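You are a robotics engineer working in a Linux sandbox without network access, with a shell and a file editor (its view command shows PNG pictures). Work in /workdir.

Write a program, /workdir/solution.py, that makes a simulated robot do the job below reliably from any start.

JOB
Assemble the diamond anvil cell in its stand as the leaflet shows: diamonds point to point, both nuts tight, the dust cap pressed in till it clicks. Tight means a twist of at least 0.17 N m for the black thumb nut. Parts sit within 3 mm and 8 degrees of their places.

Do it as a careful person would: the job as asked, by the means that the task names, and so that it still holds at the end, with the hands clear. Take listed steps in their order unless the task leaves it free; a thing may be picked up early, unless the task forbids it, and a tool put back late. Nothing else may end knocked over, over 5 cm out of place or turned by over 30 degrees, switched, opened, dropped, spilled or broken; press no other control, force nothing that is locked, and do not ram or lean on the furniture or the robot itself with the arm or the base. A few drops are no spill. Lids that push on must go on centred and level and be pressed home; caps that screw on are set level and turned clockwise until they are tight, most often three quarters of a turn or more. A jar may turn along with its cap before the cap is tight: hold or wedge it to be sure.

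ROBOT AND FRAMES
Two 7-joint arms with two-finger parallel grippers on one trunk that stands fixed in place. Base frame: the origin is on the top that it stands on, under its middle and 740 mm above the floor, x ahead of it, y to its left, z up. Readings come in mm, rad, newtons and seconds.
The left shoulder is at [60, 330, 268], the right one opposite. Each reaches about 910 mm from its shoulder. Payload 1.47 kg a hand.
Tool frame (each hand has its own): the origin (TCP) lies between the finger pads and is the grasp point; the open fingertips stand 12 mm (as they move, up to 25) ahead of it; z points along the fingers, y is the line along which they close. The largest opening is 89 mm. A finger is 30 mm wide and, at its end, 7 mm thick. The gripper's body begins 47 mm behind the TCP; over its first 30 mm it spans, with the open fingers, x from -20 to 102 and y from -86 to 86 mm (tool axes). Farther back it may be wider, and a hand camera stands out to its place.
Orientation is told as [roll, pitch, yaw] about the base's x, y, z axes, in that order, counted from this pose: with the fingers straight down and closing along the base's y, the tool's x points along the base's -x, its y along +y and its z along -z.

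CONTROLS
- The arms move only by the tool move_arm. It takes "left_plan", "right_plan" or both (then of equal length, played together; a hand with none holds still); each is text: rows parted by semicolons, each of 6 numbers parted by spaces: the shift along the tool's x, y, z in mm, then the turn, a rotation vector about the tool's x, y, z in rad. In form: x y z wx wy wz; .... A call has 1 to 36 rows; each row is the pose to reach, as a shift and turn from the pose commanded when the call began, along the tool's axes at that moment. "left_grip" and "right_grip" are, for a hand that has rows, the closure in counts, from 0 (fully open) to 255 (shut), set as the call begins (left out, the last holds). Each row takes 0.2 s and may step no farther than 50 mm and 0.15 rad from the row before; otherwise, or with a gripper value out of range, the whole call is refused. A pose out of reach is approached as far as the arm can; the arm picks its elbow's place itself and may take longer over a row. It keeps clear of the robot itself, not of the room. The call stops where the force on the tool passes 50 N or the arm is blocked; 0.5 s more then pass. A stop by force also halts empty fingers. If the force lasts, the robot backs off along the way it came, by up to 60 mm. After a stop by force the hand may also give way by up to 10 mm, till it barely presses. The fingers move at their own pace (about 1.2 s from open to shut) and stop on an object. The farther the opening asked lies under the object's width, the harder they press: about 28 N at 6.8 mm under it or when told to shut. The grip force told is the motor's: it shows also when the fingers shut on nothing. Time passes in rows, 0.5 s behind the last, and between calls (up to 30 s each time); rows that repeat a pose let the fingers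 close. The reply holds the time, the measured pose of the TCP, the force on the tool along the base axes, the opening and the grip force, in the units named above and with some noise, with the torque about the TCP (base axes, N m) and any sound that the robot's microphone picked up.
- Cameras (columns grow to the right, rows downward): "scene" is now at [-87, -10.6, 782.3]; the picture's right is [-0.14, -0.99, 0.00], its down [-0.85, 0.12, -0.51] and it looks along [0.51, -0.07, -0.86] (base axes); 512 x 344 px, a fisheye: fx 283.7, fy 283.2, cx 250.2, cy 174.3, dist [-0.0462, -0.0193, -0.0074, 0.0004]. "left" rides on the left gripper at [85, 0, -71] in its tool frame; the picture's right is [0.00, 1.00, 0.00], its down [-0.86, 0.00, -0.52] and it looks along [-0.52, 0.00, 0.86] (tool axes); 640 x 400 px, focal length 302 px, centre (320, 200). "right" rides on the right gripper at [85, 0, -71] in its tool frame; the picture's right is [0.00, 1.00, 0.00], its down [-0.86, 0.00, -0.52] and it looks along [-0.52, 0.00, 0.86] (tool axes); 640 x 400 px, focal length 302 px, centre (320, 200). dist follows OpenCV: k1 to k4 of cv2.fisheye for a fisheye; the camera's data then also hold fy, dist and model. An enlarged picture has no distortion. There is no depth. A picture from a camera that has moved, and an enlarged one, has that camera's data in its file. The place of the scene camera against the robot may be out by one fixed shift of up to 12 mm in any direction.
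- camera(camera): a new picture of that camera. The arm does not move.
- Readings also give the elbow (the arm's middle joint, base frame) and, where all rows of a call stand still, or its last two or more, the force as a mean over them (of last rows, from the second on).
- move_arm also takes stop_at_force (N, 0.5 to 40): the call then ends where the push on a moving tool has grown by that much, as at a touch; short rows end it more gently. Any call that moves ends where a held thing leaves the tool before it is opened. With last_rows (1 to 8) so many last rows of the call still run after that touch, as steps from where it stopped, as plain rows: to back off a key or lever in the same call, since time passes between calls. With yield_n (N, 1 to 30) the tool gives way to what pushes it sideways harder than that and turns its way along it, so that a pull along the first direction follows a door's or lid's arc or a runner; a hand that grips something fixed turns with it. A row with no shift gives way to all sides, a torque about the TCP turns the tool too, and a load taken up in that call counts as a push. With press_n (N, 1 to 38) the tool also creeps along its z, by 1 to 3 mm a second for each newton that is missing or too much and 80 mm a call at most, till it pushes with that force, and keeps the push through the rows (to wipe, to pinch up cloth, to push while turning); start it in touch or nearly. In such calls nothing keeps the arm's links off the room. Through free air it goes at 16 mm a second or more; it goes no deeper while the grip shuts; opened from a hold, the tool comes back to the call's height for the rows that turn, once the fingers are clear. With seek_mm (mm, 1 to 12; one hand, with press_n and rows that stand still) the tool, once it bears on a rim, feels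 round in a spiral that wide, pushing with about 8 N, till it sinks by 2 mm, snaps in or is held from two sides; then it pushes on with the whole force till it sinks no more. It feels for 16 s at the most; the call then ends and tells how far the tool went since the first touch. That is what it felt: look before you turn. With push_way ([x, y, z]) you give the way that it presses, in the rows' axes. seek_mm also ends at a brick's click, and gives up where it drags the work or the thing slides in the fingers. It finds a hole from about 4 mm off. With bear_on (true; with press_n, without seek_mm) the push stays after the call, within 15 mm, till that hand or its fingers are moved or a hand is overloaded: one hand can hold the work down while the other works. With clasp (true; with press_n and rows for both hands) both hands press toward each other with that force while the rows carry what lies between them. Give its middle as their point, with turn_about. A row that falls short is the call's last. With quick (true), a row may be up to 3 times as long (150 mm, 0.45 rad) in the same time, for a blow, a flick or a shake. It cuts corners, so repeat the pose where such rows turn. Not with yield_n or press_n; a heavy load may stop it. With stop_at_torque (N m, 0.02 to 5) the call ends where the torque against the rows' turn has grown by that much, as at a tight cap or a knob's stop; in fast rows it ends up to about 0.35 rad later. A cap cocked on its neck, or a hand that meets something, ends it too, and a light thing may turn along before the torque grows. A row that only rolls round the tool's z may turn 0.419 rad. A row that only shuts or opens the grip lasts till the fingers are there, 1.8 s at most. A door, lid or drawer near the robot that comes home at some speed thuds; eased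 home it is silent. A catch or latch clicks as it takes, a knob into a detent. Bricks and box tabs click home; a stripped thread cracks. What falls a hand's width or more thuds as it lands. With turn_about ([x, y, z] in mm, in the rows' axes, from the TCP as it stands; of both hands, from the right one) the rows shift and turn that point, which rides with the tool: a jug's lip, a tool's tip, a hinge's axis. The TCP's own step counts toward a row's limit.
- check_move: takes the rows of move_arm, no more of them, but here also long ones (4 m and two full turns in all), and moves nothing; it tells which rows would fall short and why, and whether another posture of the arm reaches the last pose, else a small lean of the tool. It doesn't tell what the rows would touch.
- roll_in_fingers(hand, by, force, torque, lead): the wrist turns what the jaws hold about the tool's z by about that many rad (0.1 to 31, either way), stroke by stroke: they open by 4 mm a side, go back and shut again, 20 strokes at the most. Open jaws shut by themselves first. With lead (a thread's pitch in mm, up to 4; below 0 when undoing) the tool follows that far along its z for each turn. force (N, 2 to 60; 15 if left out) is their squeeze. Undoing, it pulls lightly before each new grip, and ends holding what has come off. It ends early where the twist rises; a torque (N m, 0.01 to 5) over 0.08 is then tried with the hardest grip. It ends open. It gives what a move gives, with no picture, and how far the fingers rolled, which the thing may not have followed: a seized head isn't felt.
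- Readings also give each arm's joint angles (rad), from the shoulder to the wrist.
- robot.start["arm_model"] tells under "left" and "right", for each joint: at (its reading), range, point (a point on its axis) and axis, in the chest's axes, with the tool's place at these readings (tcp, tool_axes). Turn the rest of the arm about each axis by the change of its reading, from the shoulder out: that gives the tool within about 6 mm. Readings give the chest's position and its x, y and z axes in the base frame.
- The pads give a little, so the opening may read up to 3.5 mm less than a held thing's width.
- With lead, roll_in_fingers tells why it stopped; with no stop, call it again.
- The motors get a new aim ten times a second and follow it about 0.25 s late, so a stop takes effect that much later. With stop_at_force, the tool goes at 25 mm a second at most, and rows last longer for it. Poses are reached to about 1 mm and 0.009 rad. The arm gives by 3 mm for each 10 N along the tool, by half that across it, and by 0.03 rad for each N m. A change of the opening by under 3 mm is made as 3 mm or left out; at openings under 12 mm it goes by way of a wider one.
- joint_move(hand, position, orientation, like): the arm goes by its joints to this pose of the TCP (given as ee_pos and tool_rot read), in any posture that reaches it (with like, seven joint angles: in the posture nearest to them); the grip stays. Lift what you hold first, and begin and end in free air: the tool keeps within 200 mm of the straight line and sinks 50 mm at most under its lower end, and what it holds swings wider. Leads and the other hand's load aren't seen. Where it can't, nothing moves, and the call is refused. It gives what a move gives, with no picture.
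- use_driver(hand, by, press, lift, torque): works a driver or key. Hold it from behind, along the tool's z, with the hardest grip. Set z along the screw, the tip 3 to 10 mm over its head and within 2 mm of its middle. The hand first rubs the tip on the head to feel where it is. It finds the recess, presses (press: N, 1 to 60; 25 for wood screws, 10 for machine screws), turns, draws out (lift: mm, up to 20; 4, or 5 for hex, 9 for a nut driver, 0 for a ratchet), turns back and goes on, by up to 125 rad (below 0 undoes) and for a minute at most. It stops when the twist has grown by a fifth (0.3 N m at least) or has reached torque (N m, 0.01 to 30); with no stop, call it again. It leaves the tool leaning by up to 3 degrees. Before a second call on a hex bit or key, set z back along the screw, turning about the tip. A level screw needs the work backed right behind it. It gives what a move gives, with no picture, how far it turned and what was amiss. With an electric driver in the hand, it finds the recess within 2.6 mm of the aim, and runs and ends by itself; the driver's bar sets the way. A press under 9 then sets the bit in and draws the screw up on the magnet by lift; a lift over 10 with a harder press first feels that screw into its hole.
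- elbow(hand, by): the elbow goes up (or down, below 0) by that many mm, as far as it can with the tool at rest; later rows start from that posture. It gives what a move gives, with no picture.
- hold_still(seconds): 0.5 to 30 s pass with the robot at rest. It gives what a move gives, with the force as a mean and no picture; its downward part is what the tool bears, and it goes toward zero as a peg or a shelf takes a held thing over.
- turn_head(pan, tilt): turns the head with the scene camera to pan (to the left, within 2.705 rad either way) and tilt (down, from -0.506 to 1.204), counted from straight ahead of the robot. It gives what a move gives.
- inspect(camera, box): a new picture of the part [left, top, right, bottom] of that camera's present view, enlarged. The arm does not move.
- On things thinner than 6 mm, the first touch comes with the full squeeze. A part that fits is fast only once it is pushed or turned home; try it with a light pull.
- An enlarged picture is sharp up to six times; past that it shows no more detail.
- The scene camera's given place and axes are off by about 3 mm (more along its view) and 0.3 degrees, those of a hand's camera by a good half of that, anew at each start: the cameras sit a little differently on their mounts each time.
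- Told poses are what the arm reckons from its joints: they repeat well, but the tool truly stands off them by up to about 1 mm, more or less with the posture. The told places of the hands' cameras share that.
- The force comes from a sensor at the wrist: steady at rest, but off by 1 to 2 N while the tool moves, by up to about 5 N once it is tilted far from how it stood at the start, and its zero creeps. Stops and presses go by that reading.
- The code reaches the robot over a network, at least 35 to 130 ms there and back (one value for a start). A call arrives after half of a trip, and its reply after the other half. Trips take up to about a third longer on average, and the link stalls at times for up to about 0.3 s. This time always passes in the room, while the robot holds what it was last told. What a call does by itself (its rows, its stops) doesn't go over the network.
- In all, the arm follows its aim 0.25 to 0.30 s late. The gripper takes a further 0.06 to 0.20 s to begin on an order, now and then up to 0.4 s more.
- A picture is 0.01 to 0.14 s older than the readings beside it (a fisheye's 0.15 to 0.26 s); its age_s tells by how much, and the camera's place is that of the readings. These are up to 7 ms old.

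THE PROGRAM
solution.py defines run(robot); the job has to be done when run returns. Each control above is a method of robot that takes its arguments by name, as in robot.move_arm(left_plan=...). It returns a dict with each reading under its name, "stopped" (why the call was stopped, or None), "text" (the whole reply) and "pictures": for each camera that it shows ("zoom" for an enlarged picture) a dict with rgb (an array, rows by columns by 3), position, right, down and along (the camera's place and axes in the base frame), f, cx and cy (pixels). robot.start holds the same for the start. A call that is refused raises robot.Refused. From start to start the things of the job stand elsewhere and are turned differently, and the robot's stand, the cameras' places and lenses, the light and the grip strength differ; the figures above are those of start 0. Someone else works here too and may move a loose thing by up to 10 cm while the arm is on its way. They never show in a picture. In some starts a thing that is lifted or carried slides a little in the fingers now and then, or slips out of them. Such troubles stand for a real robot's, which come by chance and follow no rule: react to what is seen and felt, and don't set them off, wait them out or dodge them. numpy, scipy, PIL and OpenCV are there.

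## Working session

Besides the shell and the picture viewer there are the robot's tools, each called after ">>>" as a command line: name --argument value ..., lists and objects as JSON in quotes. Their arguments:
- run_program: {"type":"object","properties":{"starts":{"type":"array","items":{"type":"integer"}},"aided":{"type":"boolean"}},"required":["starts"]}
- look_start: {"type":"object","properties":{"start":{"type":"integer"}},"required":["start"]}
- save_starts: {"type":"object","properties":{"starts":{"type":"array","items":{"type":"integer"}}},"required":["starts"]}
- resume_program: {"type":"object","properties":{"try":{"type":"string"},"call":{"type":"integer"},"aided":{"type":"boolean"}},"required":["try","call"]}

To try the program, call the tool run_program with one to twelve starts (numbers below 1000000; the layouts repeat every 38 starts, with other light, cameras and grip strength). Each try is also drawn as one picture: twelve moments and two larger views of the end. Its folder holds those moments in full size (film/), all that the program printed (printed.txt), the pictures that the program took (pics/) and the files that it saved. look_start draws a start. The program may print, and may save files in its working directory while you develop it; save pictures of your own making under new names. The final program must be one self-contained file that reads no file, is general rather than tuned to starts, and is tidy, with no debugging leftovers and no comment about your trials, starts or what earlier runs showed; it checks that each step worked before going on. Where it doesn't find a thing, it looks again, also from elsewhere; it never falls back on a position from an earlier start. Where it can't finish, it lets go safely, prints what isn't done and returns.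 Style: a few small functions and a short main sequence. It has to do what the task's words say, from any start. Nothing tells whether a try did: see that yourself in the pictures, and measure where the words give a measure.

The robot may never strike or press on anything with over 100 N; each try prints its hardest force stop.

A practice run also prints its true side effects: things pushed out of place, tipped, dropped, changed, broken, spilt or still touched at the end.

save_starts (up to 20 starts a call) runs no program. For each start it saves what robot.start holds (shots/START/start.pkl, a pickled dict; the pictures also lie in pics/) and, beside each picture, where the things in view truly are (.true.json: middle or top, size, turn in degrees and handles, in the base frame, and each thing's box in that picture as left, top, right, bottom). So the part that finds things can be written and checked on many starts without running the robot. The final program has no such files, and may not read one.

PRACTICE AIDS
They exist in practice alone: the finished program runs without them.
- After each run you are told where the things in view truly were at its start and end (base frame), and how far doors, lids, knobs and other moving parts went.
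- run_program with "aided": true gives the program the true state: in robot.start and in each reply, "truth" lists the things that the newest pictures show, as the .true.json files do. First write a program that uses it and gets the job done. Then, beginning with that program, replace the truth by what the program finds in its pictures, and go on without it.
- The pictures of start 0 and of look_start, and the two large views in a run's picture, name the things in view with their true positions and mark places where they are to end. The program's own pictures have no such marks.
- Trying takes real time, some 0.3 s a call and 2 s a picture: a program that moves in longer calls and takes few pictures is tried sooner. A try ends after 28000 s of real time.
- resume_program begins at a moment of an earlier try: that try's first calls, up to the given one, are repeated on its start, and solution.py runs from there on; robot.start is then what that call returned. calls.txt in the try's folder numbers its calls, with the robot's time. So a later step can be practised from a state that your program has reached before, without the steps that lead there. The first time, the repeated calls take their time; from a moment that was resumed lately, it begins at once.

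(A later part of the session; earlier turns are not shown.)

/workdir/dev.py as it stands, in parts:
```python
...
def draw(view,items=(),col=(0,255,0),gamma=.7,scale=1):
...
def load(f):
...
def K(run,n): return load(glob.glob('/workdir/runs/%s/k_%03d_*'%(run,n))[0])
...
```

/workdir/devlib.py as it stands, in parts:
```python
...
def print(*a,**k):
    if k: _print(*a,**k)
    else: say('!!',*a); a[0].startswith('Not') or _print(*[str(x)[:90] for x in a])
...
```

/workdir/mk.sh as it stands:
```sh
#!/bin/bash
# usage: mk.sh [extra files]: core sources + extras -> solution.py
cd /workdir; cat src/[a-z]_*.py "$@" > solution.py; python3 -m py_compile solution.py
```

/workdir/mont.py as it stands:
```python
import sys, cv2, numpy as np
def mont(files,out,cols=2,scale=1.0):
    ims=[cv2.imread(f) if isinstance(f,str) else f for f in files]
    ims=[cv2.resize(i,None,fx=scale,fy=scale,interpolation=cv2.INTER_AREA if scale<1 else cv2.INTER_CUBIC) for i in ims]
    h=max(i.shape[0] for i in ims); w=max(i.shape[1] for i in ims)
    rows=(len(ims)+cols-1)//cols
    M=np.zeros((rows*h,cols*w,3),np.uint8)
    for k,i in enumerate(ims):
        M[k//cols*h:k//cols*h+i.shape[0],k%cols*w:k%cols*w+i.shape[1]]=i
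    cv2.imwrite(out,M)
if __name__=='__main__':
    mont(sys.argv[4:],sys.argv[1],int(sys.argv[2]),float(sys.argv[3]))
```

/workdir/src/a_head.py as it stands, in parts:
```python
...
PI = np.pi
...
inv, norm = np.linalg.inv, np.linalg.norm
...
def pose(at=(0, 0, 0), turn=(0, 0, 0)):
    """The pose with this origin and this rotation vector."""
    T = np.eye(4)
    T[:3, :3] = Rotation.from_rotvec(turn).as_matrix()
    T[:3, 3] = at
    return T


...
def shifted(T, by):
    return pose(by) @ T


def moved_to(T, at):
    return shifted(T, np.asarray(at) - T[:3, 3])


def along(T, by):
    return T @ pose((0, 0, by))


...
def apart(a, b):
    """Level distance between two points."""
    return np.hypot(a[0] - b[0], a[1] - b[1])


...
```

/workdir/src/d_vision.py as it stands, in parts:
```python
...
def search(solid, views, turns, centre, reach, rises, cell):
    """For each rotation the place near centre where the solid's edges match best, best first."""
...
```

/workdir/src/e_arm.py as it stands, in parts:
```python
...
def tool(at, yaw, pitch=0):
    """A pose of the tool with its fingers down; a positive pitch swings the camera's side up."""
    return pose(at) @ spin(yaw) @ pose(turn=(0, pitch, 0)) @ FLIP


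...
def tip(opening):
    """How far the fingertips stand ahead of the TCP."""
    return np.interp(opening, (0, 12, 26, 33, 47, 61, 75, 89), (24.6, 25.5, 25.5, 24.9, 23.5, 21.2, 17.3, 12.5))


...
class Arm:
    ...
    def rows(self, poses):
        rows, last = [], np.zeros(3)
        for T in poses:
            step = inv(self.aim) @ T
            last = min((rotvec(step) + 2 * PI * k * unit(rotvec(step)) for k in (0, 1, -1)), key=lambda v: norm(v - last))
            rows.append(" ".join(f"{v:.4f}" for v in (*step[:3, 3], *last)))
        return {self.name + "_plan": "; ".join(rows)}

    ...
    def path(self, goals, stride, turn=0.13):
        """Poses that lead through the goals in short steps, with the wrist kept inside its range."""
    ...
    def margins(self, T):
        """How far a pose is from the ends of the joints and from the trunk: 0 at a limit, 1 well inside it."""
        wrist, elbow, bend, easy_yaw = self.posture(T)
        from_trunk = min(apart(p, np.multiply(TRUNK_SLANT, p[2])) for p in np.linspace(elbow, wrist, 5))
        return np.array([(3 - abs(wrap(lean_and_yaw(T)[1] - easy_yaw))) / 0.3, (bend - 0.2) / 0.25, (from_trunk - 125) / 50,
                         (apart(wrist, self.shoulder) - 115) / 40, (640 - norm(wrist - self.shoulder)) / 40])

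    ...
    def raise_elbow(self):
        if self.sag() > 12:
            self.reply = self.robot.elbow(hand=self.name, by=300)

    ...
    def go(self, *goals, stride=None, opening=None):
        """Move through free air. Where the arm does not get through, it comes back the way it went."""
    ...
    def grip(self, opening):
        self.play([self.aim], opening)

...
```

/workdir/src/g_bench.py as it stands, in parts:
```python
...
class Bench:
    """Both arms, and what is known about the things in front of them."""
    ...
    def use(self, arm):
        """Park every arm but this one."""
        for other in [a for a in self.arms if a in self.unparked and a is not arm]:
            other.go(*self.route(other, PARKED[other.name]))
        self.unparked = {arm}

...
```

```bash
cd /workdir && for s in 5 6 7 8; do echo "=== $s"; grep -E '^== step|^!!|DROP|FAILED' runs/028_start$s/log.txt | grep -v 'Not done' | sed -E 's/ real.*//; s/== step//; s/!! [a-z ]+: //; s/the (right|left) arm dropped//' | cut -c1-130 | awk '/^ [0-9]+ /{if($1!=l)printf "\n%s %s:",$1,$2; l=$1; printf " [c%s] ", $4; next}{printf "%s", $0}' ; echo; done
```

```text
=== 5
 [c125]   DROP at [357.3 -19.5  67.7] [c161] it is not in sight [c193]  [c213] 
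1 PIN: [c219]   DROP at [ 302.7 -170.1  182. ] [c254] it is not in sight [c282] the fingers did not close on it [c336] it is not in sight [c381]  [c401] 
2 PIN: [c407] the fingers did not close on it [c478] the fingers did not close on it [c525] the fingers met something on the way down [c590] the fingers did not close on it [c645] the fingers did not close on it [c707] it is not in sight [c749] it is not in sight [c805] the fingers did not close on it [c858] it is not in sightFAILED PIN [c908] it is not in sight [c975] it is not in sight [c1034] it is not in sight [c1059] the fingers did not close on it [c1098]   DROP at [ 260.  -337.1   71.6] [c1140]  [c1162] 
3 ANVIL: [c1168]   DROP at [ 299. -206.  119.] [c1210] the right arm stopped in row 9 (right hand): the held thing left the tool; the commanded pose is now the measured one [c1274]  [c1296]  [c1318]  [c1342] 
4 GASKET: [c1348]   DROP at [ 315.6 -181.3  138.5] [c1425] the fingers met something on the way down [c1519] it is not in sight [c1583]  [c1604] 
5 ANVIL: [c1610] it is not in sight [c1662] it is not in sight [c1714] it is not in sight [c1765] it is not in sight [c1817] it is not in sight [c1870] it is not in sight [c1920] it is not in sight [c1971] it is not in sight [c2023] it is not in sightFAILED ANVIL withdraw ANVIL call 2023 t 3585.1
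=== 6
 [c124]   DROP at [330.1  76.   66.8] [c167]  [c187] 
1 PIN: [c194]   DROP at [273.3 -65.3 182.6] [c236]  [c263] it is not in sight [c291] 
2 PIN: [c297]   DROP at [ 300.9 -101.3  117.3] [c339]  [c363] it is not in sight [c422] it is not in sight [c449] it is not in sight [c508] it is not in sightthere is no room for the hand [c588] the fingers did not close on it [c641] the fingers did not close on itFAILED PINthe right arm fell short [c743]   DROP at [ 278.7 -141.6   72.8] [c811] the fingers met something on the way down [c878] it is not in sight [c904]  [c921]  [c943] 
3 ANVIL: [c949]   DROP at [ 275.1 -102.3  134.8] [c991]  [c1012] 
4 GASKET: [c1018]   DROP at [260.  -73.  138.7] [c1061] the right arm fell short [c1100]  [c1121] 
5 ANVIL: [c1127]   DROP at [ 327.9 -190.7   70.2] [c1168]  [c1188] 
6 DRILLED: [c1194]   DROP at [290.8  47.4 102.8] [c1237] it does not go into its seat [c1281] it does not go into its seat [c1326] it does not go into its seat [c1372] it does not go into its seat [c1417] it does not go into its seat [c1462] it does not go into its seat [c1506] it does not go into its seatthe right arm fell shortFAILED DRILLED withdraw DRILLED call 1533 t 2901.8
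=== 7
 [c124]   DROP at [307.1 -20.2  66.5] [c167] the fingers did not close on it [c229] it is not in sight [c277] it is not in sight [c317]  [c337] 
1 PIN: [c345]   DROP at [ 384.7 -155.5  111.2] [c393] the fingers did not close on it [c452]  [c472] 
2 PIN: [c478] the fingers did not close on it [c543] it is not in sight [c576]   DROP at [344.7 -81.4 123.5] [c611] it is not in sight [c637] it is not in sight [c664] it is not in sight [c710] it is not in sight [c769] the fingers did not close on it [c837] it is not in sightFAILED PIN [c878]   DROP at [341.3 -97.5 120.8] [c919]  [c943]  [c970] 
3 ANVIL: [c977]   DROP at [ 344.1 -115.2   72.8] [c1018]  [c1035]  [c1055]  [c1081] 
4 GASKET: [c1088]   DROP at [342.9 -81.8 135.4] [c1131]  [c1151] 
5 ANVIL: [c1157]   DROP at [ 313.2 -111.7   72.8] [c1198]  [c1218] 
6 DRILLED: [c1224] it is not in sight [c1245]   DROP at [275.8 126.9  63.6] [c1288]  [c1308] 
7 SPRING: [c1315]   DROP at [ 375.6 -117.6   99.6] [c1357] the fingers met something on the way down [c1421]  [c1443] 
8 SPRING: [c1449] it is not in sight [c1477]   DROP at [ 365.  -115.4   96. ] [c1519]  [c1539] 
9 CAP: [c1545]   DROP at [ 269.5 -205.4   77.1] [c1586]  [c1606]  withdraw CAP call 1612 t 2779.8
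=== 8
 [c125]   DROP at [332.1  33.8 110.7] [c199]  [c223] 
1 PIN: [c230]   DROP at [ 335.6 -163.9  111.1] [c298] the fingers did not close on it [c369] it is not in sightthere is no room for the hand [c446]  [c466] 
2 PIN: [c472]   DROP at [ 309.9 -173.9  111.5] [c514]  [c534] 
3 ROCKER: [c540]   DROP at [ 260.  -211.7   74.4] [c585]  [c607] 
4 ANVIL: [c613]   DROP at [ 310.4 -157.4   73.1] [c656] it is not in sight [c713]  [c735]  [c760] the left arm fell shortthe left arm fell shortthe left arm fell shortthe left arm fell shortthe left arm fell shortFAILED ANVILthe left arm fell shortthe left arm fell shortthe left arm fell shortthe left arm fell shortthe left arm fell shortthe left arm fell shortthe left arm fell shortthe left arm fell shortthe left arm fell shortFAILED GASKET withdraw GASKET call 788 t 1400.1the left arm fell shortthe left arm fell shortthe left arm fell shortthe left arm fell shortthe left arm fell shortthe left arm fell shortthe left arm fell shortthe left arm fell shortthe left arm fell shortFAILED GASKET
```

```bash
cd /workdir && W=260 ./lg 028_start8 '== step 4 ANVIL call 735' | head -40; echo; W=260 ./lg 028_start2 . | head -30
```

```text
== step 4 ANVIL call 735 t 1320.5 real 1559 cpu 260
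 examine k86 [330.1 83.9 17.1] -> ANVIL [328.3 84.5 16.1] t90 h-30 err [0.2 0. 0.1] true t90 | ANVIL:113/0.84 ANVIL:-1/0.35x
 take_hold left cost 10.7 [337. 79.6 39.6] lean [0. 0.] yaw 150 hold phi 90 at [-10. 0. 23.5] w16 direct False 3s
 #749 {'sf': 5} [337.0, 79.6, 39.9] F [-0.8, 0.6, 0.4] w 22.4 
 #751 {'sf': 40} [337.1, 79.6, 64.7] F [-0.7, 0.7, -0.4] w 15.5 
 set_down left cost 5.3 [ 351.8 -140.9 26.4] lean [ 18.1 -67.6] yaw -165 2s
 #757 {'sf': 4} [351.5, -141.0, 31.6] F [0.4, 0.2, -0.7] w 15.5 
 #758 {'sf': 3} [351.6, -141.1, 31.3] F [0.5, 1.2, 0.6] w 15.5 {'touch'}
== step 4 ANVIL call 760 t 1365.2 real 1617 cpu 267
 #761  [351.6, -140.7, 120.7] F [0.4, 0.9, -1.2] w 21.6 {'left hand out of reach, approached as far as the arm can': 'row 3 (row 3: the arm would meet the other arm; short by 14.0 mm and 0.0 rad)'}
!! diamond anvil: the left arm fell short
 #763  [351.8, -141.0, 120.6] F [-0.1, 0.9, -1.4] w 88.8 {'left hand out of reach, approached as far as the arm can': 'row 3 (row 3: the arm would meet the other arm; short by 14.0 mm and 0.0 rad)'}
!! diamond anvil: the left arm fell short
 #765  [351.2, -141.4, 119.6] F [0.0, 0.8, -1.4] w 88.8 {'left hand out of reach, approached as far as the arm can': 'row 3 (row 3: the arm would meet the other arm; short by 16.0 mm and 0.0 rad)'}
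!! diamond anvil: the left arm fell short
 #767  [351.2, -140.8, 120.5] F [0.2, 1.1, -1.2] w 88.8 {'left hand out of reach, approached as far as the arm can': 'row 3 (row 3: the arm would meet the other arm; short by 15.0 mm and 0.0 rad)'}
!! diamond anvil: the left arm fell short
 #769  [352.1, -141.4, 120.2] F [0.3, 0.6, -1.1] w 88.8 {'left hand out of reach, approached as far as the arm can': 'row 3 (row 3: the arm would meet the other arm; short by 14.0 mm and 0.0 rad)'}
!! diamond anvil: the left arm fell short
FAILED ANVIL
 #771  [350.3, -141.6, 120.5] F [-0.1, 0.7, -1.3] w 88.8 {'left hand out of reach, approached as far as the arm can': 'row 3 (row 3: the arm would meet the other arm; short by 15.0 mm and 0.0 rad)'}
!! copper gasket: the left arm fell short
 #773  [351.4, -140.6, 121.0] F [0.4, 0.7, -1.0] w 88.8 {'left hand out of reach, approached as far as the arm can': 'row 3 (row 3: the arm would meet the other arm; short by 14.0 mm and 0.0 rad)'}
!! copper gasket: the left arm fell short
 #775  [351.8, -141.6, 120.5] F [0.6, 0.8, -1.3] w 88.8 {'left hand out of reach, approached as far as the arm can': 'row 3 (row 3: the arm would meet the other arm; short by 15.0 mm and 0.0 rad)'}
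!! copper gasket: the left arm fell short
 #777  [350.1, -141.6, 119.5] F [0.4, 0.3, -1.0] w 88.8 {'left hand out of reach, approached as far as the arm can': 'row 3 (row 3: the arm would meet the other arm; short by 15.0 mm and 0.0 rad)'}
!! copper gasket: the left arm fell short
 #779  [351.1, -142.0, 120.5] F [0.2, 0.4, -0.7] w 88.8 {'left hand out of reach, approached as far as the arm can': 'row 3 (row 3: the arm would meet the other arm; short by 15.0 mm and 0.0 rad)'}
!! copper gasket: the left arm fell short
 #781  [351.5, -142.9, 119.2] F [0.4, 1.2, -1.2] w 88.8 {'left hand out of reach, approached as far as the arm can': 'row 3 (row 3: the arm would meet the other arm; short by 15.0 mm and 0.0 rad)'}
!! copper gasket: the left arm fell short
 #783  [349.8, -143.6, 117.6] F [0.1, 0.5, -1.2] w 88.8 {'left hand out of reach, approached as far as the arm can': 'row 3 (row 3: the arm would meet the other arm; short by 18.0 mm and 0.0 rad)'}
!! copper gasket: the left arm fell short
 #785  [350.7, -143.8, 118.3] F [0.1, 0.7, -1.3] w 88.8 {'left hand out of reach, approached as far as the arm can': 'row 3 (row 3: the arm would meet the other arm; short by 16.0 mm and 0.0 rad)'}
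!! copper gasket: the left arm fell short
 #787  [350.6, -144.1, 118.4] F [0.5, 0.7, -1.2] w 88.8 {'left hand out of reach, approached as far as the arm can': 'row 3 (row 3: the arm would meet the other arm; short by 16.0 mm and 0.0 rad)'}
!! copper gasket: the left arm fell short
FAILED GASKET
== step withdraw GASKET call 788 t 1400.1 real 1649 cpu 268

look round k1
mount right [ 0.2 -0.3 -0.8] [ 1.9 -2.2 0.9] [203.1 -51.6 -0. ] t0 h19
mount left [-1.3 0.6 -0.6] [ 0.7 3.4 -3. ] [203.5 -52.2 -0. ] t0 h19
 examine k2 [275. 155. 8.] -> STUDDED [275.2 155.5 8.2] t0 h92 err [ 0.1 -0.4 0.2] true t0 | STUDDED:463/0.85 DRILLED:285/0.78
 examine k3 [175. 177.5 4. ] -> DRILLED [178. 176.1 5.1] t7 h178 err [ 0.3 0.1 -1. ] true t7 | STUDDED:78/0.43x DRILLED:311/0.82
 examine k4 [ 317.9 -193.4 12. ] -> PIN [ 317.2 -193.4 38.5] t0 h-0 err [ 0.2 -0.4 0.5] true t0 | PIN:-4/0.32x PIN:87/0.93
 examine k5 [ 313.1 -241.2 12. ] -> PIN [ 312.4 -240.9 38.2] t0 h-0 err [0.4 0.1 0.2] true t0 | PIN:35/0.62 PIN:88/0.93
 examine k6 [ 74 -256 7] -> CAP [ 76.3 -254.4 9.4] t1 h-1 err [0.3 0.6 0.4] true t0 | CAP:59/0.58 ROCKER:-12/0.31x GASKET:-45/0.25x SPRING:-30/0.25x NUT:-23/0.30x ANVIL:1/0.35x
 no: (row 3: the arm would meet the robot's body; short by 4.0 mm and 0.0 rad; another posture of the arm reac
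 (9 no)
 #91  [69.5, -214.6, 160.5] F [-1.9, 0.7, -0.4] w 88.7 {'right hand out of reach, approached as far as the arm can': "row 3 (row 3: the arm would meet the robot's body; short by 4.0 mm and 0.0 rad)"}
!! studded platen: the right arm fell short
 #93  [68.9, -214.7, 161.1] F [-1.5, 0.7, -0.5] w 88.7 {'right hand out of reach, approached as far as the arm can': "row 3 (row 3: the arm would meet the robot's body; short by 4.0 mm and 0.0 rad)"}
 #94  [68.7, -214.7, 161.0] F [-1.5, 0.8, -0.5] w 88.7 {'right hand out of reach, approached as far as the arm can': "row 1 (row 1: the arm would meet the robot's body; short by 3.0 mm and 0.0 rad)"}
!! studded platen: the right arm fell short
look round k7
 examine k8 [ 148 -152 7] -> ROCKER [ 149.8 -150.3 10.6] t37 h172 err [-0.2 -0.3 -0.4] true t37 | CAP:12/0.40x ROCKER:130/0.68 GASKET:-42/0.28x SPRING:-27/0.26x NUT:0/0.35x ANVIL:3/0.36x
 examine k9 [ 154 -214 14] -> GASKET [ 155.2 -210.6 14.7] t180 h178 err [-0.8 -0.6 -0.3] true t0 | CAP:9/0.40x ROCKER:12/0.39x GASKET:290/0.77 SPRING:20/0.41x NUT:6/0.36x ANVIL:12/0.40x
 examine k10 [ 234 -358 14] -> SPRING [ 235.6 -356.1 12.3] t179 h179 err [-0.4 -0.1 -0.7] true t0 | CAP:22/0.45x ROCKER:-14/0.31x GASKET:-27/0.29x SPRING:89/0.63 NUT:-32/0.27x ANVIL:18/0.44x
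 examine k11 [ 362 -294 7] -> SPRING [ 362.7 -294.1 4.4] t0 h0 err [-0.3 -0.1 -0.6] true t180 | CAP:14/0.40x ROCKER:-19/0.28x GASKET:-35/0.29x SPRING:118/0.74 NUT:-30/0.28x ANVIL:7/0.38x
 examine k12 [ 280 -340 14] -> NUT [ 280.7 -338.5 15.7] t1 h-0 err [-0.3 -0.5 -0.3] true t0 | CAP:4/0.37x ROCKER:21/0.43x GASKET:-22/0.32x SPRING:-0/0.35x NUT:206/0.80 ANVIL:13/0.43x
 examine k13 [ 348 -370 7] -> NUT [ 348.8 -369.3 7.2] t0 h0 err [-0.2 -0.3 -0.8] true t0 | CAP:-1/0.34x ROCKER:24/0.43x GASKET:-17/0.32x SPRING:-8/0.31x NUT:208/0.81 ANVIL:5/0.38x
 examine k14 [ 256 -236 14] -> ANVIL [ 256.7 -235.7 18.8] t180 h-180 err [-0.3 -0.7 -0.2] true t180 | CAP:19/0.43x ROCKER:6/0.37x GASKET:-1/0.35x SPRING:8/0.53x NUT:-35/0.26x ANVIL:85/0.75
 examine k15 [ 240 -170 14] -> ANVIL [ 240. -170.6 15.3] t0 h0 err [-0. 0.4 0.3] true t0 | CAP:7/0.38x ROCKER:-0/0.35x GASKET:-36/0.29x SPRING:8/0.38x NUT:-40/0.24x ANVIL:163/0.95
== step 0 STUDDED call 158 t 295.2 real 359 cpu 71
 examine k16 [275.2 155.5 8.2] -> STUDDED [275. 155.7 8. ] t0 h92 err [-0. -0.2 0. ] true t0 | STUDDED:459/0.85 STUDDED:459/0.85
 take_hold left cost 0.4 [275. 155.8 36.4] lean [-0.2 -0. ] yaw 92 hold phi 0 at [ 0. 0. 28.3] w48 direct True 0s
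 #168 {'sf': 5} [276.0, 155.3, 36.4] F [-0.2, -0.2, 0.0] w 53.9 
 #170 {'sf': 40} [274.9, 155.6, 61.8] F [-0.3, 0.0, -4.3] w 48.0 
 insert left cost -0.1 [203.6 -52. 47.2] lean [-0.2 0.2] yaw -161 0s
```

```bash
cd /workdir && grep -h ' no:' runs/028_start*/log.txt | sed -E 's/ +no: //' | cut -c1-150 | shuf -n 14 --random-source=solution.py; grep -h 'out of reach' runs/028_start{2,5,6,7,16}/log.txt | cut -c1-260; ls runs/028_start2 | head -5; grep -m2 -A2 check_move runs/028_start2/calls.txt | cut -c1-300
```

```text
left hand would fall short: row 20, 21, 22, 23, 24 (row 20: the arm would meet the other arm; short by 6.0 mm and 0.0 rad; no clear posture 
right hand would fall short: row 3 (row 3: the arm would meet the robot's body; short by 4.0 mm and 0.0 rad; another posture of the arm reac
left hand would fall short: row 21, 22, 23, 24 (row 21: the arm would meet the other arm; short by 35.0 mm and 0.0 rad; no clear posture rea
right hand would fall short: row 20, 21, 22 (row 20: the arm would meet the robot's body; short by 30.0 mm and 0.0 rad; no clear posture rea
left hand would fall short: row 28, 29, 30, 31 (row 28: the arm would meet the robot's body; short by 33.0 mm and 0.0 rad; no clear posture 
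right hand would fall short: row 19, 20, 21 (row 19: the arm would meet the robot's body; short by 14.0 mm and 0.0 rad; no clear posture rea
left hand would fall short: row 18, 19, 20 (row 18: the arm would meet the other arm; short by 67.0 mm and 0.0 rad; no clear posture reaches
left hand would fall short: row 26, 27, 28, 29, 30, 31, 32, 33, 34 (row 26: the arm would meet the robot's body; short by 15.0 mm and 0.262 
right hand would fall short: row 6, 7 (row 6: the arm would meet the robot's body; short by 31.0 mm and 0.0 rad; no clear posture reaches th
left hand would fall short: row 19, 20, 21 (row 19: the arm would meet the robot's body; short by 54.0 mm and 0.0 rad; another posture of th
left hand would fall short: row 21, 22, 23, 24 (row 21: the arm would meet the other arm; short by 35.0 mm and 0.0 rad; no clear posture rea
left hand would fall short: row 19, 20, 21 (row 19: the arm would meet the robot's body; short by 62.0 mm and 0.0 rad; another posture of th
left hand would fall short: row 19, 20, 21 (row 19: the arm would meet the other arm; short by 62.0 mm and 0.0 rad; no clear posture reaches
left hand would fall short: row 28, 29, 30, 31, 32 (row 28: the arm would meet the robot's body; short by 4.0 mm and 0.0 rad; no clear postu
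      #91 move_arm {} [69.5, -214.6, 160.5] F [-1.9, 0.7, -0.4] w 88.7 {'right hand out of reach, approached as far as the arm can': "row 3 (row 3: the arm would meet the robot's body; short by 4.0 mm and 0.0 rad)"}
      #93 move_arm {} [68.9, -214.7, 161.1] F [-1.5, 0.7, -0.5] w 88.7 {'right hand out of reach, approached as far as the arm can': "row 3 (row 3: the arm would meet the robot's body; short by 4.0 mm and 0.0 rad)"}
      #94 move_arm {} [68.7, -214.7, 161.0] F [-1.5, 0.8, -0.5] w 88.7 {'right hand out of reach, approached as far as the arm can': "row 1 (row 1: the arm would meet the robot's body; short by 3.0 mm and 0.0 rad)"}
      #1596 move_arm {} [86.9, -239.6, 136.1] F [-0.7, -0.1, -0.3] w 24.5 {'left hand out of reach, approached as far as the arm can': "row 3 (row 3: the arm would meet the robot's body; short by 9.0 mm and 0.0 rad)"}
      #1597 move_arm {} [87.0, -240.0, 136.3] F [-0.6, 0.1, -0.3] w 24.5 {'left hand out of reach, approached as far as the arm can': "row 1 (row 1: the arm would meet the robot's body; short by 9.0 mm and 0.0 rad)"}
      #694 move_arm {} [122.9, -455.3, 204.7] F [0.5, -0.5, 0.5] w 88.7 {'right hand out of reach, approached as far as the arm can': "row 19 (row 19: the arm would meet the robot's body; short by 11.0 mm and 0.0 rad)"}
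      #695 move_arm {} [151.9, -456.2, 204.6] F [0.2, -0.9, 0.7] w 88.7 {'right hand out of reach, approached as far as the arm can': "row 3 (row 3: the arm would meet the robot's body; short by 33.0 mm and 0.0 rad)"}
calls.txt
film
film.png
k_001_over.pkl
k_002_ex.pkl
47 90.5 s check_move
48 96.2 s move_arm
49 96.3 s inspect
50 96.5 s check_move
51 100.2 s move_arm
52 100.2 s inspect
```

```bash
cd /workdir && W=200 ./lg 028_start2 '== step 9 CAP call 1433' | head -24; grep -A70 '== step 9 CAP call 1433' runs/028_start2/log.txt | grep no: | sed -E 's/ +no: //; s/hand would fall short//' | cut -c1-110 | head -24
```

```text
== step 9 CAP call 1433 t 2607.0 real 2937 cpu 392
 examine k157 [ 76.3 -254.4 9.4] -> CAP [ 76. -254.7 9.2] t0 h-1 err [0. 0.3 0.2] true t0 | CAP:131/0.87 CAP:131/0.87
 no: (row 17: the arm would meet the robot's body; short by 25.0 mm and 0.0 rad; no clear posture reaches
 (11 no)
!! dust cap: there is no room for the hand
look round k158
 examine k159 [203.6 -52.3 84.5] -> None | CAP:-6/0.25x CAP:-63/0.08x
 examine k160 [ 74 -256 7] -> CAP [ 76.4 -254.3 9.6] t0 h-0 err [0.4 0.7 0.6] true t0 | CAP:109/0.78 ROCKER:3/0.36x GASKET:-98/0.21x SPRING:-38/0.23x NUT:-36/0.27x ANVIL:-12/0.30x
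== step 9 CAP call 1478 t 2668.9 real 3013 cpu 406
 examine k161 [ 76.4 -254.3 9.6] -> CAP [ 76.3 -254.4 9.6] t0 h0 err [0.3 0.6 0.6] true t0 | CAP:116/0.81 CAP:116/0.81
 no: (row 6: the arm would meet the robot's body; short by 19.0 mm and 0.0 rad; no clear posture reaches th
 (11 no)
!! dust cap: there is no room for the hand
look round k162
 examine k163 [203.5 -52.1 84.5] -> None | CAP:2/0.46x CAP:-64/0.08x
 examine k164 [ 118 -148 7] -> None | CAP:-17/0.28x ROCKER:-6/0.33x GASKET:-53/0.23x SPRING:-12/0.30x NUT:-53/0.20x ANVIL:-6/0.32x
 examine k165 [218 -84 25] -> None | CAP:-5/0.21x ROCKER:-10/0.28x GASKET:-19/0.20x SPRING:-18/0.24x NUT:-11/0.28x ANVIL:-10/0.15x
 examine k166 [204 -20 25] -> None | CAP:-2/0.32x ROCKER:-4/0.31x GASKET:-17/0.27x SPRING:-7/0.30x NUT:-17/0.24x ANVIL:-7/0.29x
 examine k167 [212 138 15] -> None | CAP:16/0.43x ROCKER:34/0.50x GASKET:13/0.38x SPRING:12/0.39x NUT:9/0.38x ANVIL:24/0.46x
 examine k168 [208 106 15] -> None | CAP:13/0.46x ROCKER:31/0.48x GASKET:-8/0.33x SPRING:18/0.48x NUT:-19/0.29x ANVIL:2/0.36x
== step 9 CAP call 1551 t 2803.9 real 3166 cpu 444
!! dust cap: it is not in sight
look round k169
 examine k170 [203.2 -51.6 84.5] -> None | CAP:-9/0.26x CAP:-54/0.09x
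right : row 17, 18 (row 17: the arm would meet the robot's body; short by 25.0 mm and 0.0 rad; no clear postur
right : row 6, 7 (row 6: the arm would meet the robot's body; short by 31.0 mm and 0.0 rad; no clear posture r
right : row 18, 19, 20 (row 18: the arm would meet the robot's body; short by 21.0 mm and 0.0 rad; no clear po
right : row 21, 22, 23 (row 21: the arm would meet the robot's body; short by 30.0 mm and 0.0 rad; no clear po
left : row 20, 21, 22, 23, 24 (row 20: the arm would meet the other arm; short by 28.0 mm and 0.0 rad; no clea
left : row 21, 22, 23, 24 (row 21: the arm would meet the other arm; short by 34.0 mm and 0.0 rad; no clear po
left : row 25, 26, 27, 28 (row 25: the arm would meet the other arm; short by 23.0 mm and 0.0 rad; no clear po
left : row 20, 21, 22, 23, 24 (row 20: the arm would meet the other arm; short by 8.0 mm and 0.0 rad; no clear
left : row 19, 20, 21 (row 19: the arm would meet the other arm; short by 67.0 mm and 0.0 rad; no clear postur
left : row 21, 22, 23, 24 (row 21: the arm would meet the other arm; short by 36.0 mm and 0.0 rad; another pos
left : row 28, 29, 30, 31, 32 (row 28: the arm would meet the robot's body; short by 4.0 mm and 0.0 rad; no cl
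right : row 6, 7 (row 6: the arm would meet the robot's body; short by 19.0 mm and 0.0 rad; no clear posture r
right : row 15, 16, 17 (row 15: the arm would meet the robot's body; short by 4.0 mm and 0.0 rad; no clear pos
right : row 19, 20, 21 (row 19: the arm would meet the robot's body; short by 22.0 mm and 0.0 rad; no clear po
right : row 19, 20, 21 (row 19: the arm would meet the robot's body; short by 24.0 mm and 0.0 rad; no clear po
left : row 20, 21, 22, 23, 24 (row 20: the arm would meet the other arm; short by 27.0 mm and 0.0 rad; no clea
left : row 21, 22, 23, 24 (row 21: the arm would meet the other arm; short by 36.0 mm and 0.0 rad; no clear po
left : row 25, 26, 27, 28 (row 25: the arm would meet the other arm; short by 22.0 mm and 0.0 rad; no clear po
left : row 20, 21, 22, 23, 24 (row 20: the arm would meet the other arm; short by 6.0 mm and 0.0 rad; no clear
left : row 19, 20, 21 (row 19: the arm would meet the other arm; short by 62.0 mm and 0.0 rad; no clear postur
left : row 22, 23, 24, 25 (row 22: the arm would meet the other arm; short by 34.0 mm and 0.0 rad; another pos
left : row 28, 29, 30, 31, 32 (row 28: the arm would meet the robot's body; short by 6.0 mm and 0.0 rad; no cl
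right : row 3, 4, 5, 6 (row 3: the arm would meet the robot's body; short by 9.0 mm and 0.0 rad; another postu
right : row 16, 17 (row 16: the arm would meet the robot's body; short by 11.0 mm and 0.0 rad; no clear postur
```

```bash
cd /workdir && cat > scan2.py <<'E'

import pickle,re
def run(robot):
    b=Bench(robot); out=[]
    for arm in b.arms[::-1]:
        b.use(arm); arm.go(tool((300,-200 if arm.name=='right' else -60,220),PI)); arm.grip(24); arm.raise_elbow()
        for pitch in (-45,-30,-15,0,15,30,45,60,75):
            for yaw in range(0,360,15):
                T=tool((76,-254.6,12),np.radians(yaw),np.radians(pitch))@pose((0,0,2-tip(18)))
                if apart(along(T,-120)[:3,3],(60,-330))<70: continue
                poses=arm.path([moved_to(T,(260,-220,140)),shifted(T,(40,20,60)),T],40)
                poses=poses[::-1-len(poses)//36][::-1]
                t=robot.check_move(**arm.rows(poses))['text']
                out.append((arm.name,pitch,yaw,len(poses),t,arm.margins(T)))
    pickle.dump(out,open('scan.pkl','wb'))
E
./mk.sh scan2.py
```

```text
(no output)
```

>>> run_program --starts '[2]' --aided true

```text
start 2: the program ran to its end; ended at 56 s after 336 calls; force stops 0; side effects: none; picture: runs/029_start2/film.png
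truly, at the start (base frame, mm): blue loading stand middle [203.0, -51.0, 13.0], turned 19.0 degrees; brass rocker middle [150.0, -150.0, 11.0], turned 9.0 degrees; studded platen middle [275.0, 156.0, 46.0], turned -88.0 degrees; drilled platen middle [177.0, 176.0, 12.0], turned 41.0 degrees; copper gasket ring middle [156.0, -210.0, 15.0], turned 3.0 degrees; guide pin middle [317.0, -193.0, 38.0], turned 84.0 degrees; blue spring stack middle [363.0, -294.0, 5.0], turned 154.0 degrees; guide pin middle [312.0, -241.0, 38.0], turned 84.0 degrees; black thumb nut middle [349.0, -369.0, 8.0], turned -84.0 degrees; black thumb nut middle [281.0, -338.0, 16.0], turned 98.0 degrees; sponge middle [433.0, -604.0, 126.0]; anvil cell leaflet middle [520.0, -81.0, 133.0], turned -89.0 degrees; lint-free cloth middle [241.0, -583.0, 111.0], its own corners [[329.0, -656.0, 111.0], [314.0, -499.0, 112.0], [157.0, -512.0, 113.0], [172.0, -668.0, 111.0]], 100% lying open; sponge middle [543.0, -614.0, 126.0]; platen board middle [293.0, 118.0, 4.0], turned -94.0 degrees; anvil board middle [246.0, -259.0, 11.0], turned -96.0 degrees
truly, at the end (base frame, mm): blue loading stand middle [203.0, -51.0, 13.0], turned 19.0 degrees; brass rocker middle [150.0, -150.0, 11.0], turned 9.0 degrees; diamond anvil middle [240.0, -171.0, 16.0], turned 84.0 degrees; studded platen middle [275.0, 156.0, 46.0], turned -88.0 degrees; drilled platen middle [177.0, 176.0, 12.0], turned 41.0 degrees; diamond anvil middle [257.0, -235.0, 18.0], turned 84.0 degrees; copper gasket ring middle [156.0, -210.0, 15.0], turned 3.0 degrees; guide pin middle [317.0, -193.0, 38.0], turned 84.0 degrees; blue spring stack middle [363.0, -294.0, 5.0], turned 154.0 degrees; guide pin middle [312.0, -241.0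, 38.0], turned 84.0 degrees; blue spring stack middle [236.0, -356.0, 13.0], turned 62.0 degrees; black thumb nut middle [349.0, -369.0, 8.0], turned -84.0 degrees; black thumb nut middle [281.0, -338.0, 16.0], turned 98.0 degrees; red dust cap middle [76.0, -255.0, 9.0], turned -105.0 degrees; lint-free cloth middle [241.0, -583.0, 111.0], its own corners [[329.0, -656.0, 111.0], [314.0, -499.0, 112.0], [157.0, -512.0, 113.0], [172.0, -668.0, 111.0]], 100% lying open; sponge middle [433.0, -604.0, 126.0]
```

```bash
cd /workdir && cat > t30.py <<'E'
import pickle,re,numpy as np
o=pickle.load(open('runs/029_start2/scan.pkl','rb'))
print(o[5][4][:500])
for h in('right','left'):
  print(h,'   ',' '.join('%4d'%y for y in range(0,360,15)))
  for p in (-45,-30,-15,0,15,30,45,60,75):
    row=[]
    for y in range(0,360,15):
        e=[x for x in o if x[:3]==(h,p,y)]
        if not e: row.append('   .'); continue
        _,_,_,n,t,m=e[0]
        if 'fall short' not in t: s='OK'
        else:
            rows=[int(v) for v in re.search(r'short: row ([\d, ]+)',t).group(1).replace(',',' ').split()]
            s=('p' if n not in rows else 'a' if 'another' in t else 'x')+str(len(rows))
        row.append('%4s'%(s+('*' if m.min()<=0 else '')))
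    print('%8d '%p,' '.join(row))
for x in o:
    if 'fall short' not in x[4] and x[5].min()<=0: print(x[:3],x[5].round(1))
E
python3 t30.py
```

```text
right hand would fall short: row 12, 13 (row 12: the arm would meet the robot's body; short by 17.0 mm and 0.0 rad; no clear posture reaches the last pose from here)
right        0   15   30   45   60   75   90  105  120  135  150  165  180  195  210  225  240  255  270  285  300  315  330  345
     -45   x13  x21 x15*    .    .    .    .    .    .  x3*   x3   x2   x2   x2   x2   x1   a1   OK   OK   a1   a2   x2   x3   x4
     -30   x8* x26*    .    .    .    .    .    .    .  x3*  x3*  x2*  x2*   x2   x2   x2   x1   a1   OK   a2   x2   x2  x3*  x4*
     -15   x5*    .    .    .    .    .    .    .    .    .  x3*  x3*  x2*  x2*  x2*  x2*  x1*  x1*  x1*  x2*  x2*  x3*  x3*  x4*
       0   x3*  x4*  x5*  x7* x26* x26*  x4*  x3*  x3*  x3*  x3*  x3*  x3*  x3*  x3*  x3*  x3*  x3*  x3*  x3*  x3*  x3*  x3*  x3*
      15   x2*  x3*  x2*  x3* x26* x22*  x3*  x2*  x2*  x3*  x3*  x4*  x5*    .    .    .    .    .    .    .    .    . x17*  x3*
      30   x2*   x2   x1  x1* x10* x11*  x3*  x2*   x2   x2  x3*  x4*  x8* x33*    .    .    .    .    .    .    .  x3*  x3*  x2*
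      45   x2*  x2*  x1*  x1*  a9* a10*  OK*  a1*  a2*  x2*  x3*  x5*   x9  x29 x27*    .    .    .    .    .    .  x3*   x3  x2*
      60   x2*  x2*  x1*  a1*  a5*  a4*  OK*  x2*  x3*  a1*  x2*  x4* x11* x28* x28* x26*    .    .    .    . x17*  x3*  x2*  x2*
      75   x2*  x1*  a1*  a1*  a2*  OK*  a1*  x2*  x4*  a5*  x2* x26* x13* x28* x27* x26*    .    .    . x26* x17* x17* x13* x11*
left        0   15   30   45   60   75   90  105  120  135  150  165  180  195  210  225  240  255  270  285  300  315  330  345
     -45  x12* x12* x11*    .    .    .    .    .    .  x8*  x5*   x2   x2   x2   x1   x1   a1   OK  OK*   x2  x4* x12*  x3*  x9*
     -30   x7*  x7*    .    .    .    .    .    .    .   x3   x3   x2   x2   x2   x2   x1   x1  OK*  OK*  a1*   x2  x2*  x3*  x7*
     -15   x5*    .    .    .    .    .    .    .    .    .   x3   x3   x3   x3   x3   x3   x3   x3  x3*  x11   x2  x3*  x5*  x5*
       0    x4   x4   x5   x5   x4   x4   x4   x4   x4   x4   x4   x4   x4   x4   x4   x4   x4   x4  x4*  x12   x2   x2   x4   x4
      15    x5   x5   x5   x4   x4   x3   x4   x4   x4  x5*  x5*  x5*  x5*    .    .    .    .    .    .    .    .    .   x3   x4
      30    x4   x4   x4   x4   x3  x3*  x3* x10*   x2  x5*  x6*  x7*  x7*  x7*    .    .    .    .    .    .    .   x2   x4   x4
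      45    x2   x2   x1   x1   a2   p1  a2*   a4 a14* x19*  x7*  x8*  x9*  x9*  x9*    .    .    .    .    .    .  x6*  x7*   x3
      60    x2   x1   x1   a1   a1   OK  OK*  x8* x13* a15*  x4*  x9* x10* x10* x10* x10*    .    .    .    .  x9*  x8*  x7*   x6
      75    x2   x1   a1   a1   OK  OK*  x1* x14*  x7* a15* x17*  x6* x11* x12* x12* x12*    .    .    . x30* x11* x10*  x9* x12*
('right', 45, 90) [-0.4  3.5  0.8  2.5 10.7]
('right', 60, 90) [-0.4  4.1  0.   3.9  9.1]
('right', 75, 75) [-0.5  4.9  0.8  5.1  7.6]
('left', -45, 270) [ 9.8 -0.   0.2  8.3  4.8]
('left', -30, 255) [ 7.5 -0.9 -0.2  9.3  3.8]
('left', -30, 270) [ 9.8 -1.8  0.2 10.   3.1]
('left', 60, 90) [-0.4  1.8 -0.1  6.8  6.2]
('left', 75, 75) [-0.2  3.7  0.7  6.   6.7]
```

```bash
cd /workdir && cat > t31.py <<'E'
from dev import *
rows=[]
for f in sorted(glob.glob('runs/028_*/k_*_ex.pkl')):
    d=pickle.load(open(f,'rb'))
    if d['matches'][0][0]!='PIN': continue
    tr=[t for t in d['truth'] if t['name']=='guide pin']
    near=[t for t in tr if apart(t['centre'],d['point'])<50]
    fo=d['found'] and d['found'][1][:3,3]
    ok=fo is not None and any(norm(fo-t['centre'])<4 for t in tr)
    if any(t['tilt']>3 for t in near) or (near and not ok and min(apart(t['centre'],d['point']) for t in near)<16):
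        print(f[5:23],d['point'].round(),'found',None if fo is None else fo.round(),ok,[(t['centre'],t['tilt']) for t in near])
E
OMP_NUM_THREADS=1 python3 t31.py; python3 - <<'E'
import pickle,glob
for s in (2,5,6,7,8,16):
  last=None
  for f in sorted(glob.glob('/workdir/runs/028_start%d/k_*over.pkl'%s)):
    d=pickle.load(open(f,'rb')); p=[(t['centre'],t['tilt']) for t in d['truth'] if t['name']=='guide pin' and t['tilt']>3]
    if p!=last and p: print(s,f[-14:-9],p)
    last=p
E
```

```text
028_start16/k_026_ [172 -68   7] found None False [([169.0, -70.0, 4.0], 90)]
028_start16/k_030_ [ 354. -233.   12.] found None False [([354.0, -234.0, 38.0], 0)]
028_start16/k_042_ [174 -68   7] found None False [([169.0, -70.0, 4.0], 90)]
028_start16/k_056_ [174 -66   7] found None False [([169.0, -70.0, 4.0], 90)]
028_start16/k_057_ [ 160 -114    7] found None False [([169.0, -70.0, 4.0], 90)]
028_start16/k_070_ [174 -66   7] found None False [([169.0, -70.0, 4.0], 90)]
028_start16/k_077_ [ 160 -114    7] found None False [([169.0, -70.0, 4.0], 90)]
028_start16/k_084_ [174 -64   7] found None False [([169.0, -70.0, 4.0], 90)]
028_start2/k_042_e [ 286 -116    7] found None False [([284.0, -103.0, 14.0], 70)]
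028_start2/k_053_e [ 286 -116    7] found None False [([284.0, -103.0, 14.0], 70)]
028_start2/k_064_e [ 286 -116    7] found None False [([284.0, -103.0, 14.0], 70)]
028_start2/k_075_e [ 286 -116    7] found [ 285. -102.   18.] False [([284.0, -103.0, 14.0], 70)]
028_start2/k_076_e [ 285. -102.   18.] found [ 286. -101.   18.] False [([284.0, -103.0, 14.0], 70)]
028_start2/k_081_e [ 128 -128    7] found [ 145. -124.   17.] False [([145.0, -132.0, 4.0], 90)]
028_start5/k_034_e [ 276 -206    7] found None False [([284.0, -208.0, 15.0], 113)]
028_start5/k_040_e [ 347. -307.   12.] found None False [([347.0, -308.0, 38.0], 0)]
028_start5/k_049_e [ 274 -208    7] found None False [([284.0, -208.0, 15.0], 113)]
028_start5/k_060_e [ 274 -208    7] found None False [([284.0, -208.0, 15.0], 113)]
028_start5/k_073_e [ 276 -206    7] found None False [([284.0, -208.0, 15.0], 113)]
028_start5/k_086_e [ 278 -206    7] found None False [([284.0, -208.0, 15.0], 113)]
028_start5/k_098_e [ 276 -208    7] found None False [([284.0, -208.0, 15.0], 113)]
028_start6/k_026_e [ 326 -110    7] found [319. -98.  18.] True [([317.0, -99.0, 16.0], 116)]
028_start6/k_027_e [319. -98.  18.] found [318. -98.  17.] True [([317.0, -99.0, 16.0], 116)]
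028_start6/k_030_e [276. -24.  49.] found None False [([278.0, -26.0, 52.0], 180)]
028_start6/k_032_e [278. -25.  56.] found [278. -26.  52.] True [([278.0, -26.0, 52.0], 180)]
028_start6/k_033_e [278. -26.  52.] found [278. -26.  52.] True [([278.0, -26.0, 52.0], 180)]
028_start6/k_036_e [272. -71.  56.] found None False [([278.0, -26.0, 52.0], 180)]
028_start6/k_037_e [ 304 -134    7] found [ 300. -128.   16.] True [([298.0, -128.0, 13.0], 70)]
028_start6/k_038_e [ 300. -128.   16.] found [ 300. -128.   15.] True [([298.0, -128.0, 13.0], 70)]
028_start6/k_041_e [276. -72.  50.] found None False [([278.0, -26.0, 52.0], 180), ([276.0, -73.0, 52.0], 8)]
028_start6/k_043_e [273. -71.  56.] found None False [([278.0, -26.0, 52.0], 180), ([276.0, -73.0, 52.0], 8)]
028_start6/k_044_e [256 -28  25] found None False [([278.0, -26.0, 52.0], 180), ([276.0, -73.0, 52.0], 8)]
028_start6/k_045_e [294 -70  25] found None False [([278.0, -26.0, 52.0], 180), ([276.0, -73.0, 52.0], 8)]
028_start6/k_050_e [273. -71.  56.] found None False [([278.0, -26.0, 52.0], 180), ([276.0, -73.0, 52.0], 8)]
028_start6/k_054_e [272. -71.  56.] found None False [([278.0, -26.0, 52.0], 180), ([276.0, -73.0, 52.0], 8)]
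028_start6/k_055_e [256 -28  25] found None False [([278.0, -26.0, 52.0], 180), ([276.0, -73.0, 52.0], 8)]
028_start6/k_056_e [294 -70  25] found None False [([278.0, -26.0, 52.0], 180), ([276.0, -73.0, 52.0], 8)]
028_start6/k_061_e [273. -72.  56.] found None False [([278.0, -26.0, 52.0], 180), ([276.0, -73.0, 52.0], 8)]
028_start6/k_063_e [273. -71.  56.] found None False [([278.0, -26.0, 52.0], 180), ([276.0, -73.0, 52.0], 8)]
028_start6/k_064_e [256 -28  25] found None False [([278.0, -26.0, 52.0], 180), ([276.0, -73.0, 52.0], 8)]
028_start6/k_065_e [294 -72  25] found None False [([278.0, -26.0, 52.0], 180), ([276.0, -73.0, 52.0], 8)]
028_start6/k_071_e [273. -71.  56.] found None False [([278.0, -26.0, 52.0], 180), ([276.0, -73.0, 52.0], 8)]
028_start6/k_076_e [294 -70  24] found None False [([278.0, -26.0, 52.0], 180), ([276.0, -73.0, 52.0], 8)]
028_start6/k_077_e [258 -26  24] found None False [([278.0, -26.0, 52.0], 180)]
028_start6/k_087_e [256 -28  25] found None False [([278.0, -26.0, 52.0], 180), ([276.0, -73.0, 52.0], 8)]
028_start6/k_088_e [294 -70  25] found None False [([278.0, -26.0, 52.0], 180), ([276.0, -73.0, 52.0], 8)]
028_start7/k_052_e [ 397. -228.   12.] found None False [([396.0, -229.0, 38.0], 0)]
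2 k_040 [([284.0, -103.0, 14.0], 70)]
2 k_080 [([145.0, -132.0, 4.0], 90)]
2 k_083 [([142.0, -137.0, 4.0], 90)]
2 k_092 [([139.0, -146.0, 4.0], 90)]
2 k_149 [([139.0, -146.0, 4.0], 90)]
5 k_026 [([284.0, -208.0, 15.0], 113)]
5 k_136 [([276.0, -204.0, 14.0], 112)]
5 k_164 [([275.0, -205.0, 14.0], 111)]
6 k_024 [([317.0, -99.0, 16.0], 116)]
6 k_031 [([278.0, -26.0, 52.0], 180)]
6 k_035 [([278.0, -26.0, 52.0], 180), ([298.0, -128.0, 13.0], 70)]
6 k_042 [([278.0, -26.0, 52.0], 180), ([276.0, -73.0, 52.0], 8)]
6 k_049 [([278.0, -26.0, 52.0], 180)]
6 k_060 [([278.0, -26.0, 52.0], 180), ([276.0, -73.0, 52.0], 8)]
6 k_078 [([278.0, -26.0, 52.0], 180)]
6 k_085 [([278.0, -26.0, 52.0], 180), ([276.0, -73.0, 52.0], 8)]
6 k_093 [([278.0, -26.0, 52.0], 180)]
6 k_143 [([280.0, -27.0, 52.0], 173), ([276.0, -71.0, 52.0], 9)]
6 k_147 [([278.0, -26.0, 52.0], 180), ([277.0, -73.0, 52.0], 10)]
6 k_151 [([278.0, -26.0, 52.0], 180), ([276.0, -72.0, 52.0], 9)]
6 k_155 [([276.0, -23.0, 52.0], 173), ([276.0, -73.0, 52.0], 8)]
6 k_159 [([275.0, -23.0, 52.0], 173), ([276.0, -72.0, 52.0], 10)]
6 k_163 [([278.0, -26.0, 52.0], 180), ([276.0, -72.0, 52.0], 9)]
7 k_107 [([408.0, -99.0, 4.0], 90)]
7 k_156 [([409.0, -99.0, 4.0], 90)]
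7 k_171 [([410.0, -100.0, 4.0], 90)]
16 k_024 [([169.0, -70.0, 4.0], 90)]
16 k_047 [([169.0, -70.0, 4.0], 90)]
```

```bash
cd /workdir && export OMP_NUM_THREADS=1 OPENBLAS_NUM_THREADS=1 && cat > kv2.py <<'E'
# usage: kv2.py RUN start:n ... : raw kept views
from dev import *
ims=[]
for a in sys.argv[2:]:
    s,n=a.split(':'); d=K(sys.argv[1]+'_start'+s,int(n))
    for v in d['views']: ims.append(draw(v,[],gamma=.7)[:,110:530])
mont(ims,'v/a.png',4,1)
E
python3 kv2.py 028 6:30 6:41 16:26 2:42 5:34 16:30; grep -E 'examine k(30|41) ' runs/028_start6/log.txt;  grep -E 'examine k(26|30) ' runs/028_start16/log.txt; grep -E 'examine k(34|40) ' runs/028_start5/log.txt
```

```text
  examine k30 [275.8 -24.3  48.8] -> None | PIN:18/0.42x PIN:7/0.40x
  examine k41 [275.5 -72.   49.9] -> None | PIN:20/0.44x PIN:1/0.36x
  examine k26 [172 -68   7] -> None | PIN:60/0.59x PIN:8/0.38x
  examine k30 [ 354.  -233.4   12. ] -> None | PIN:7/0.56x PIN:52/0.76
  examine k34 [ 276 -206    7] -> None | PIN:4/0.37x PIN:20/0.45x
  examine k40 [ 346.8 -307.3   12. ] -> None | PIN:4/0.42x PIN:75/0.85
```

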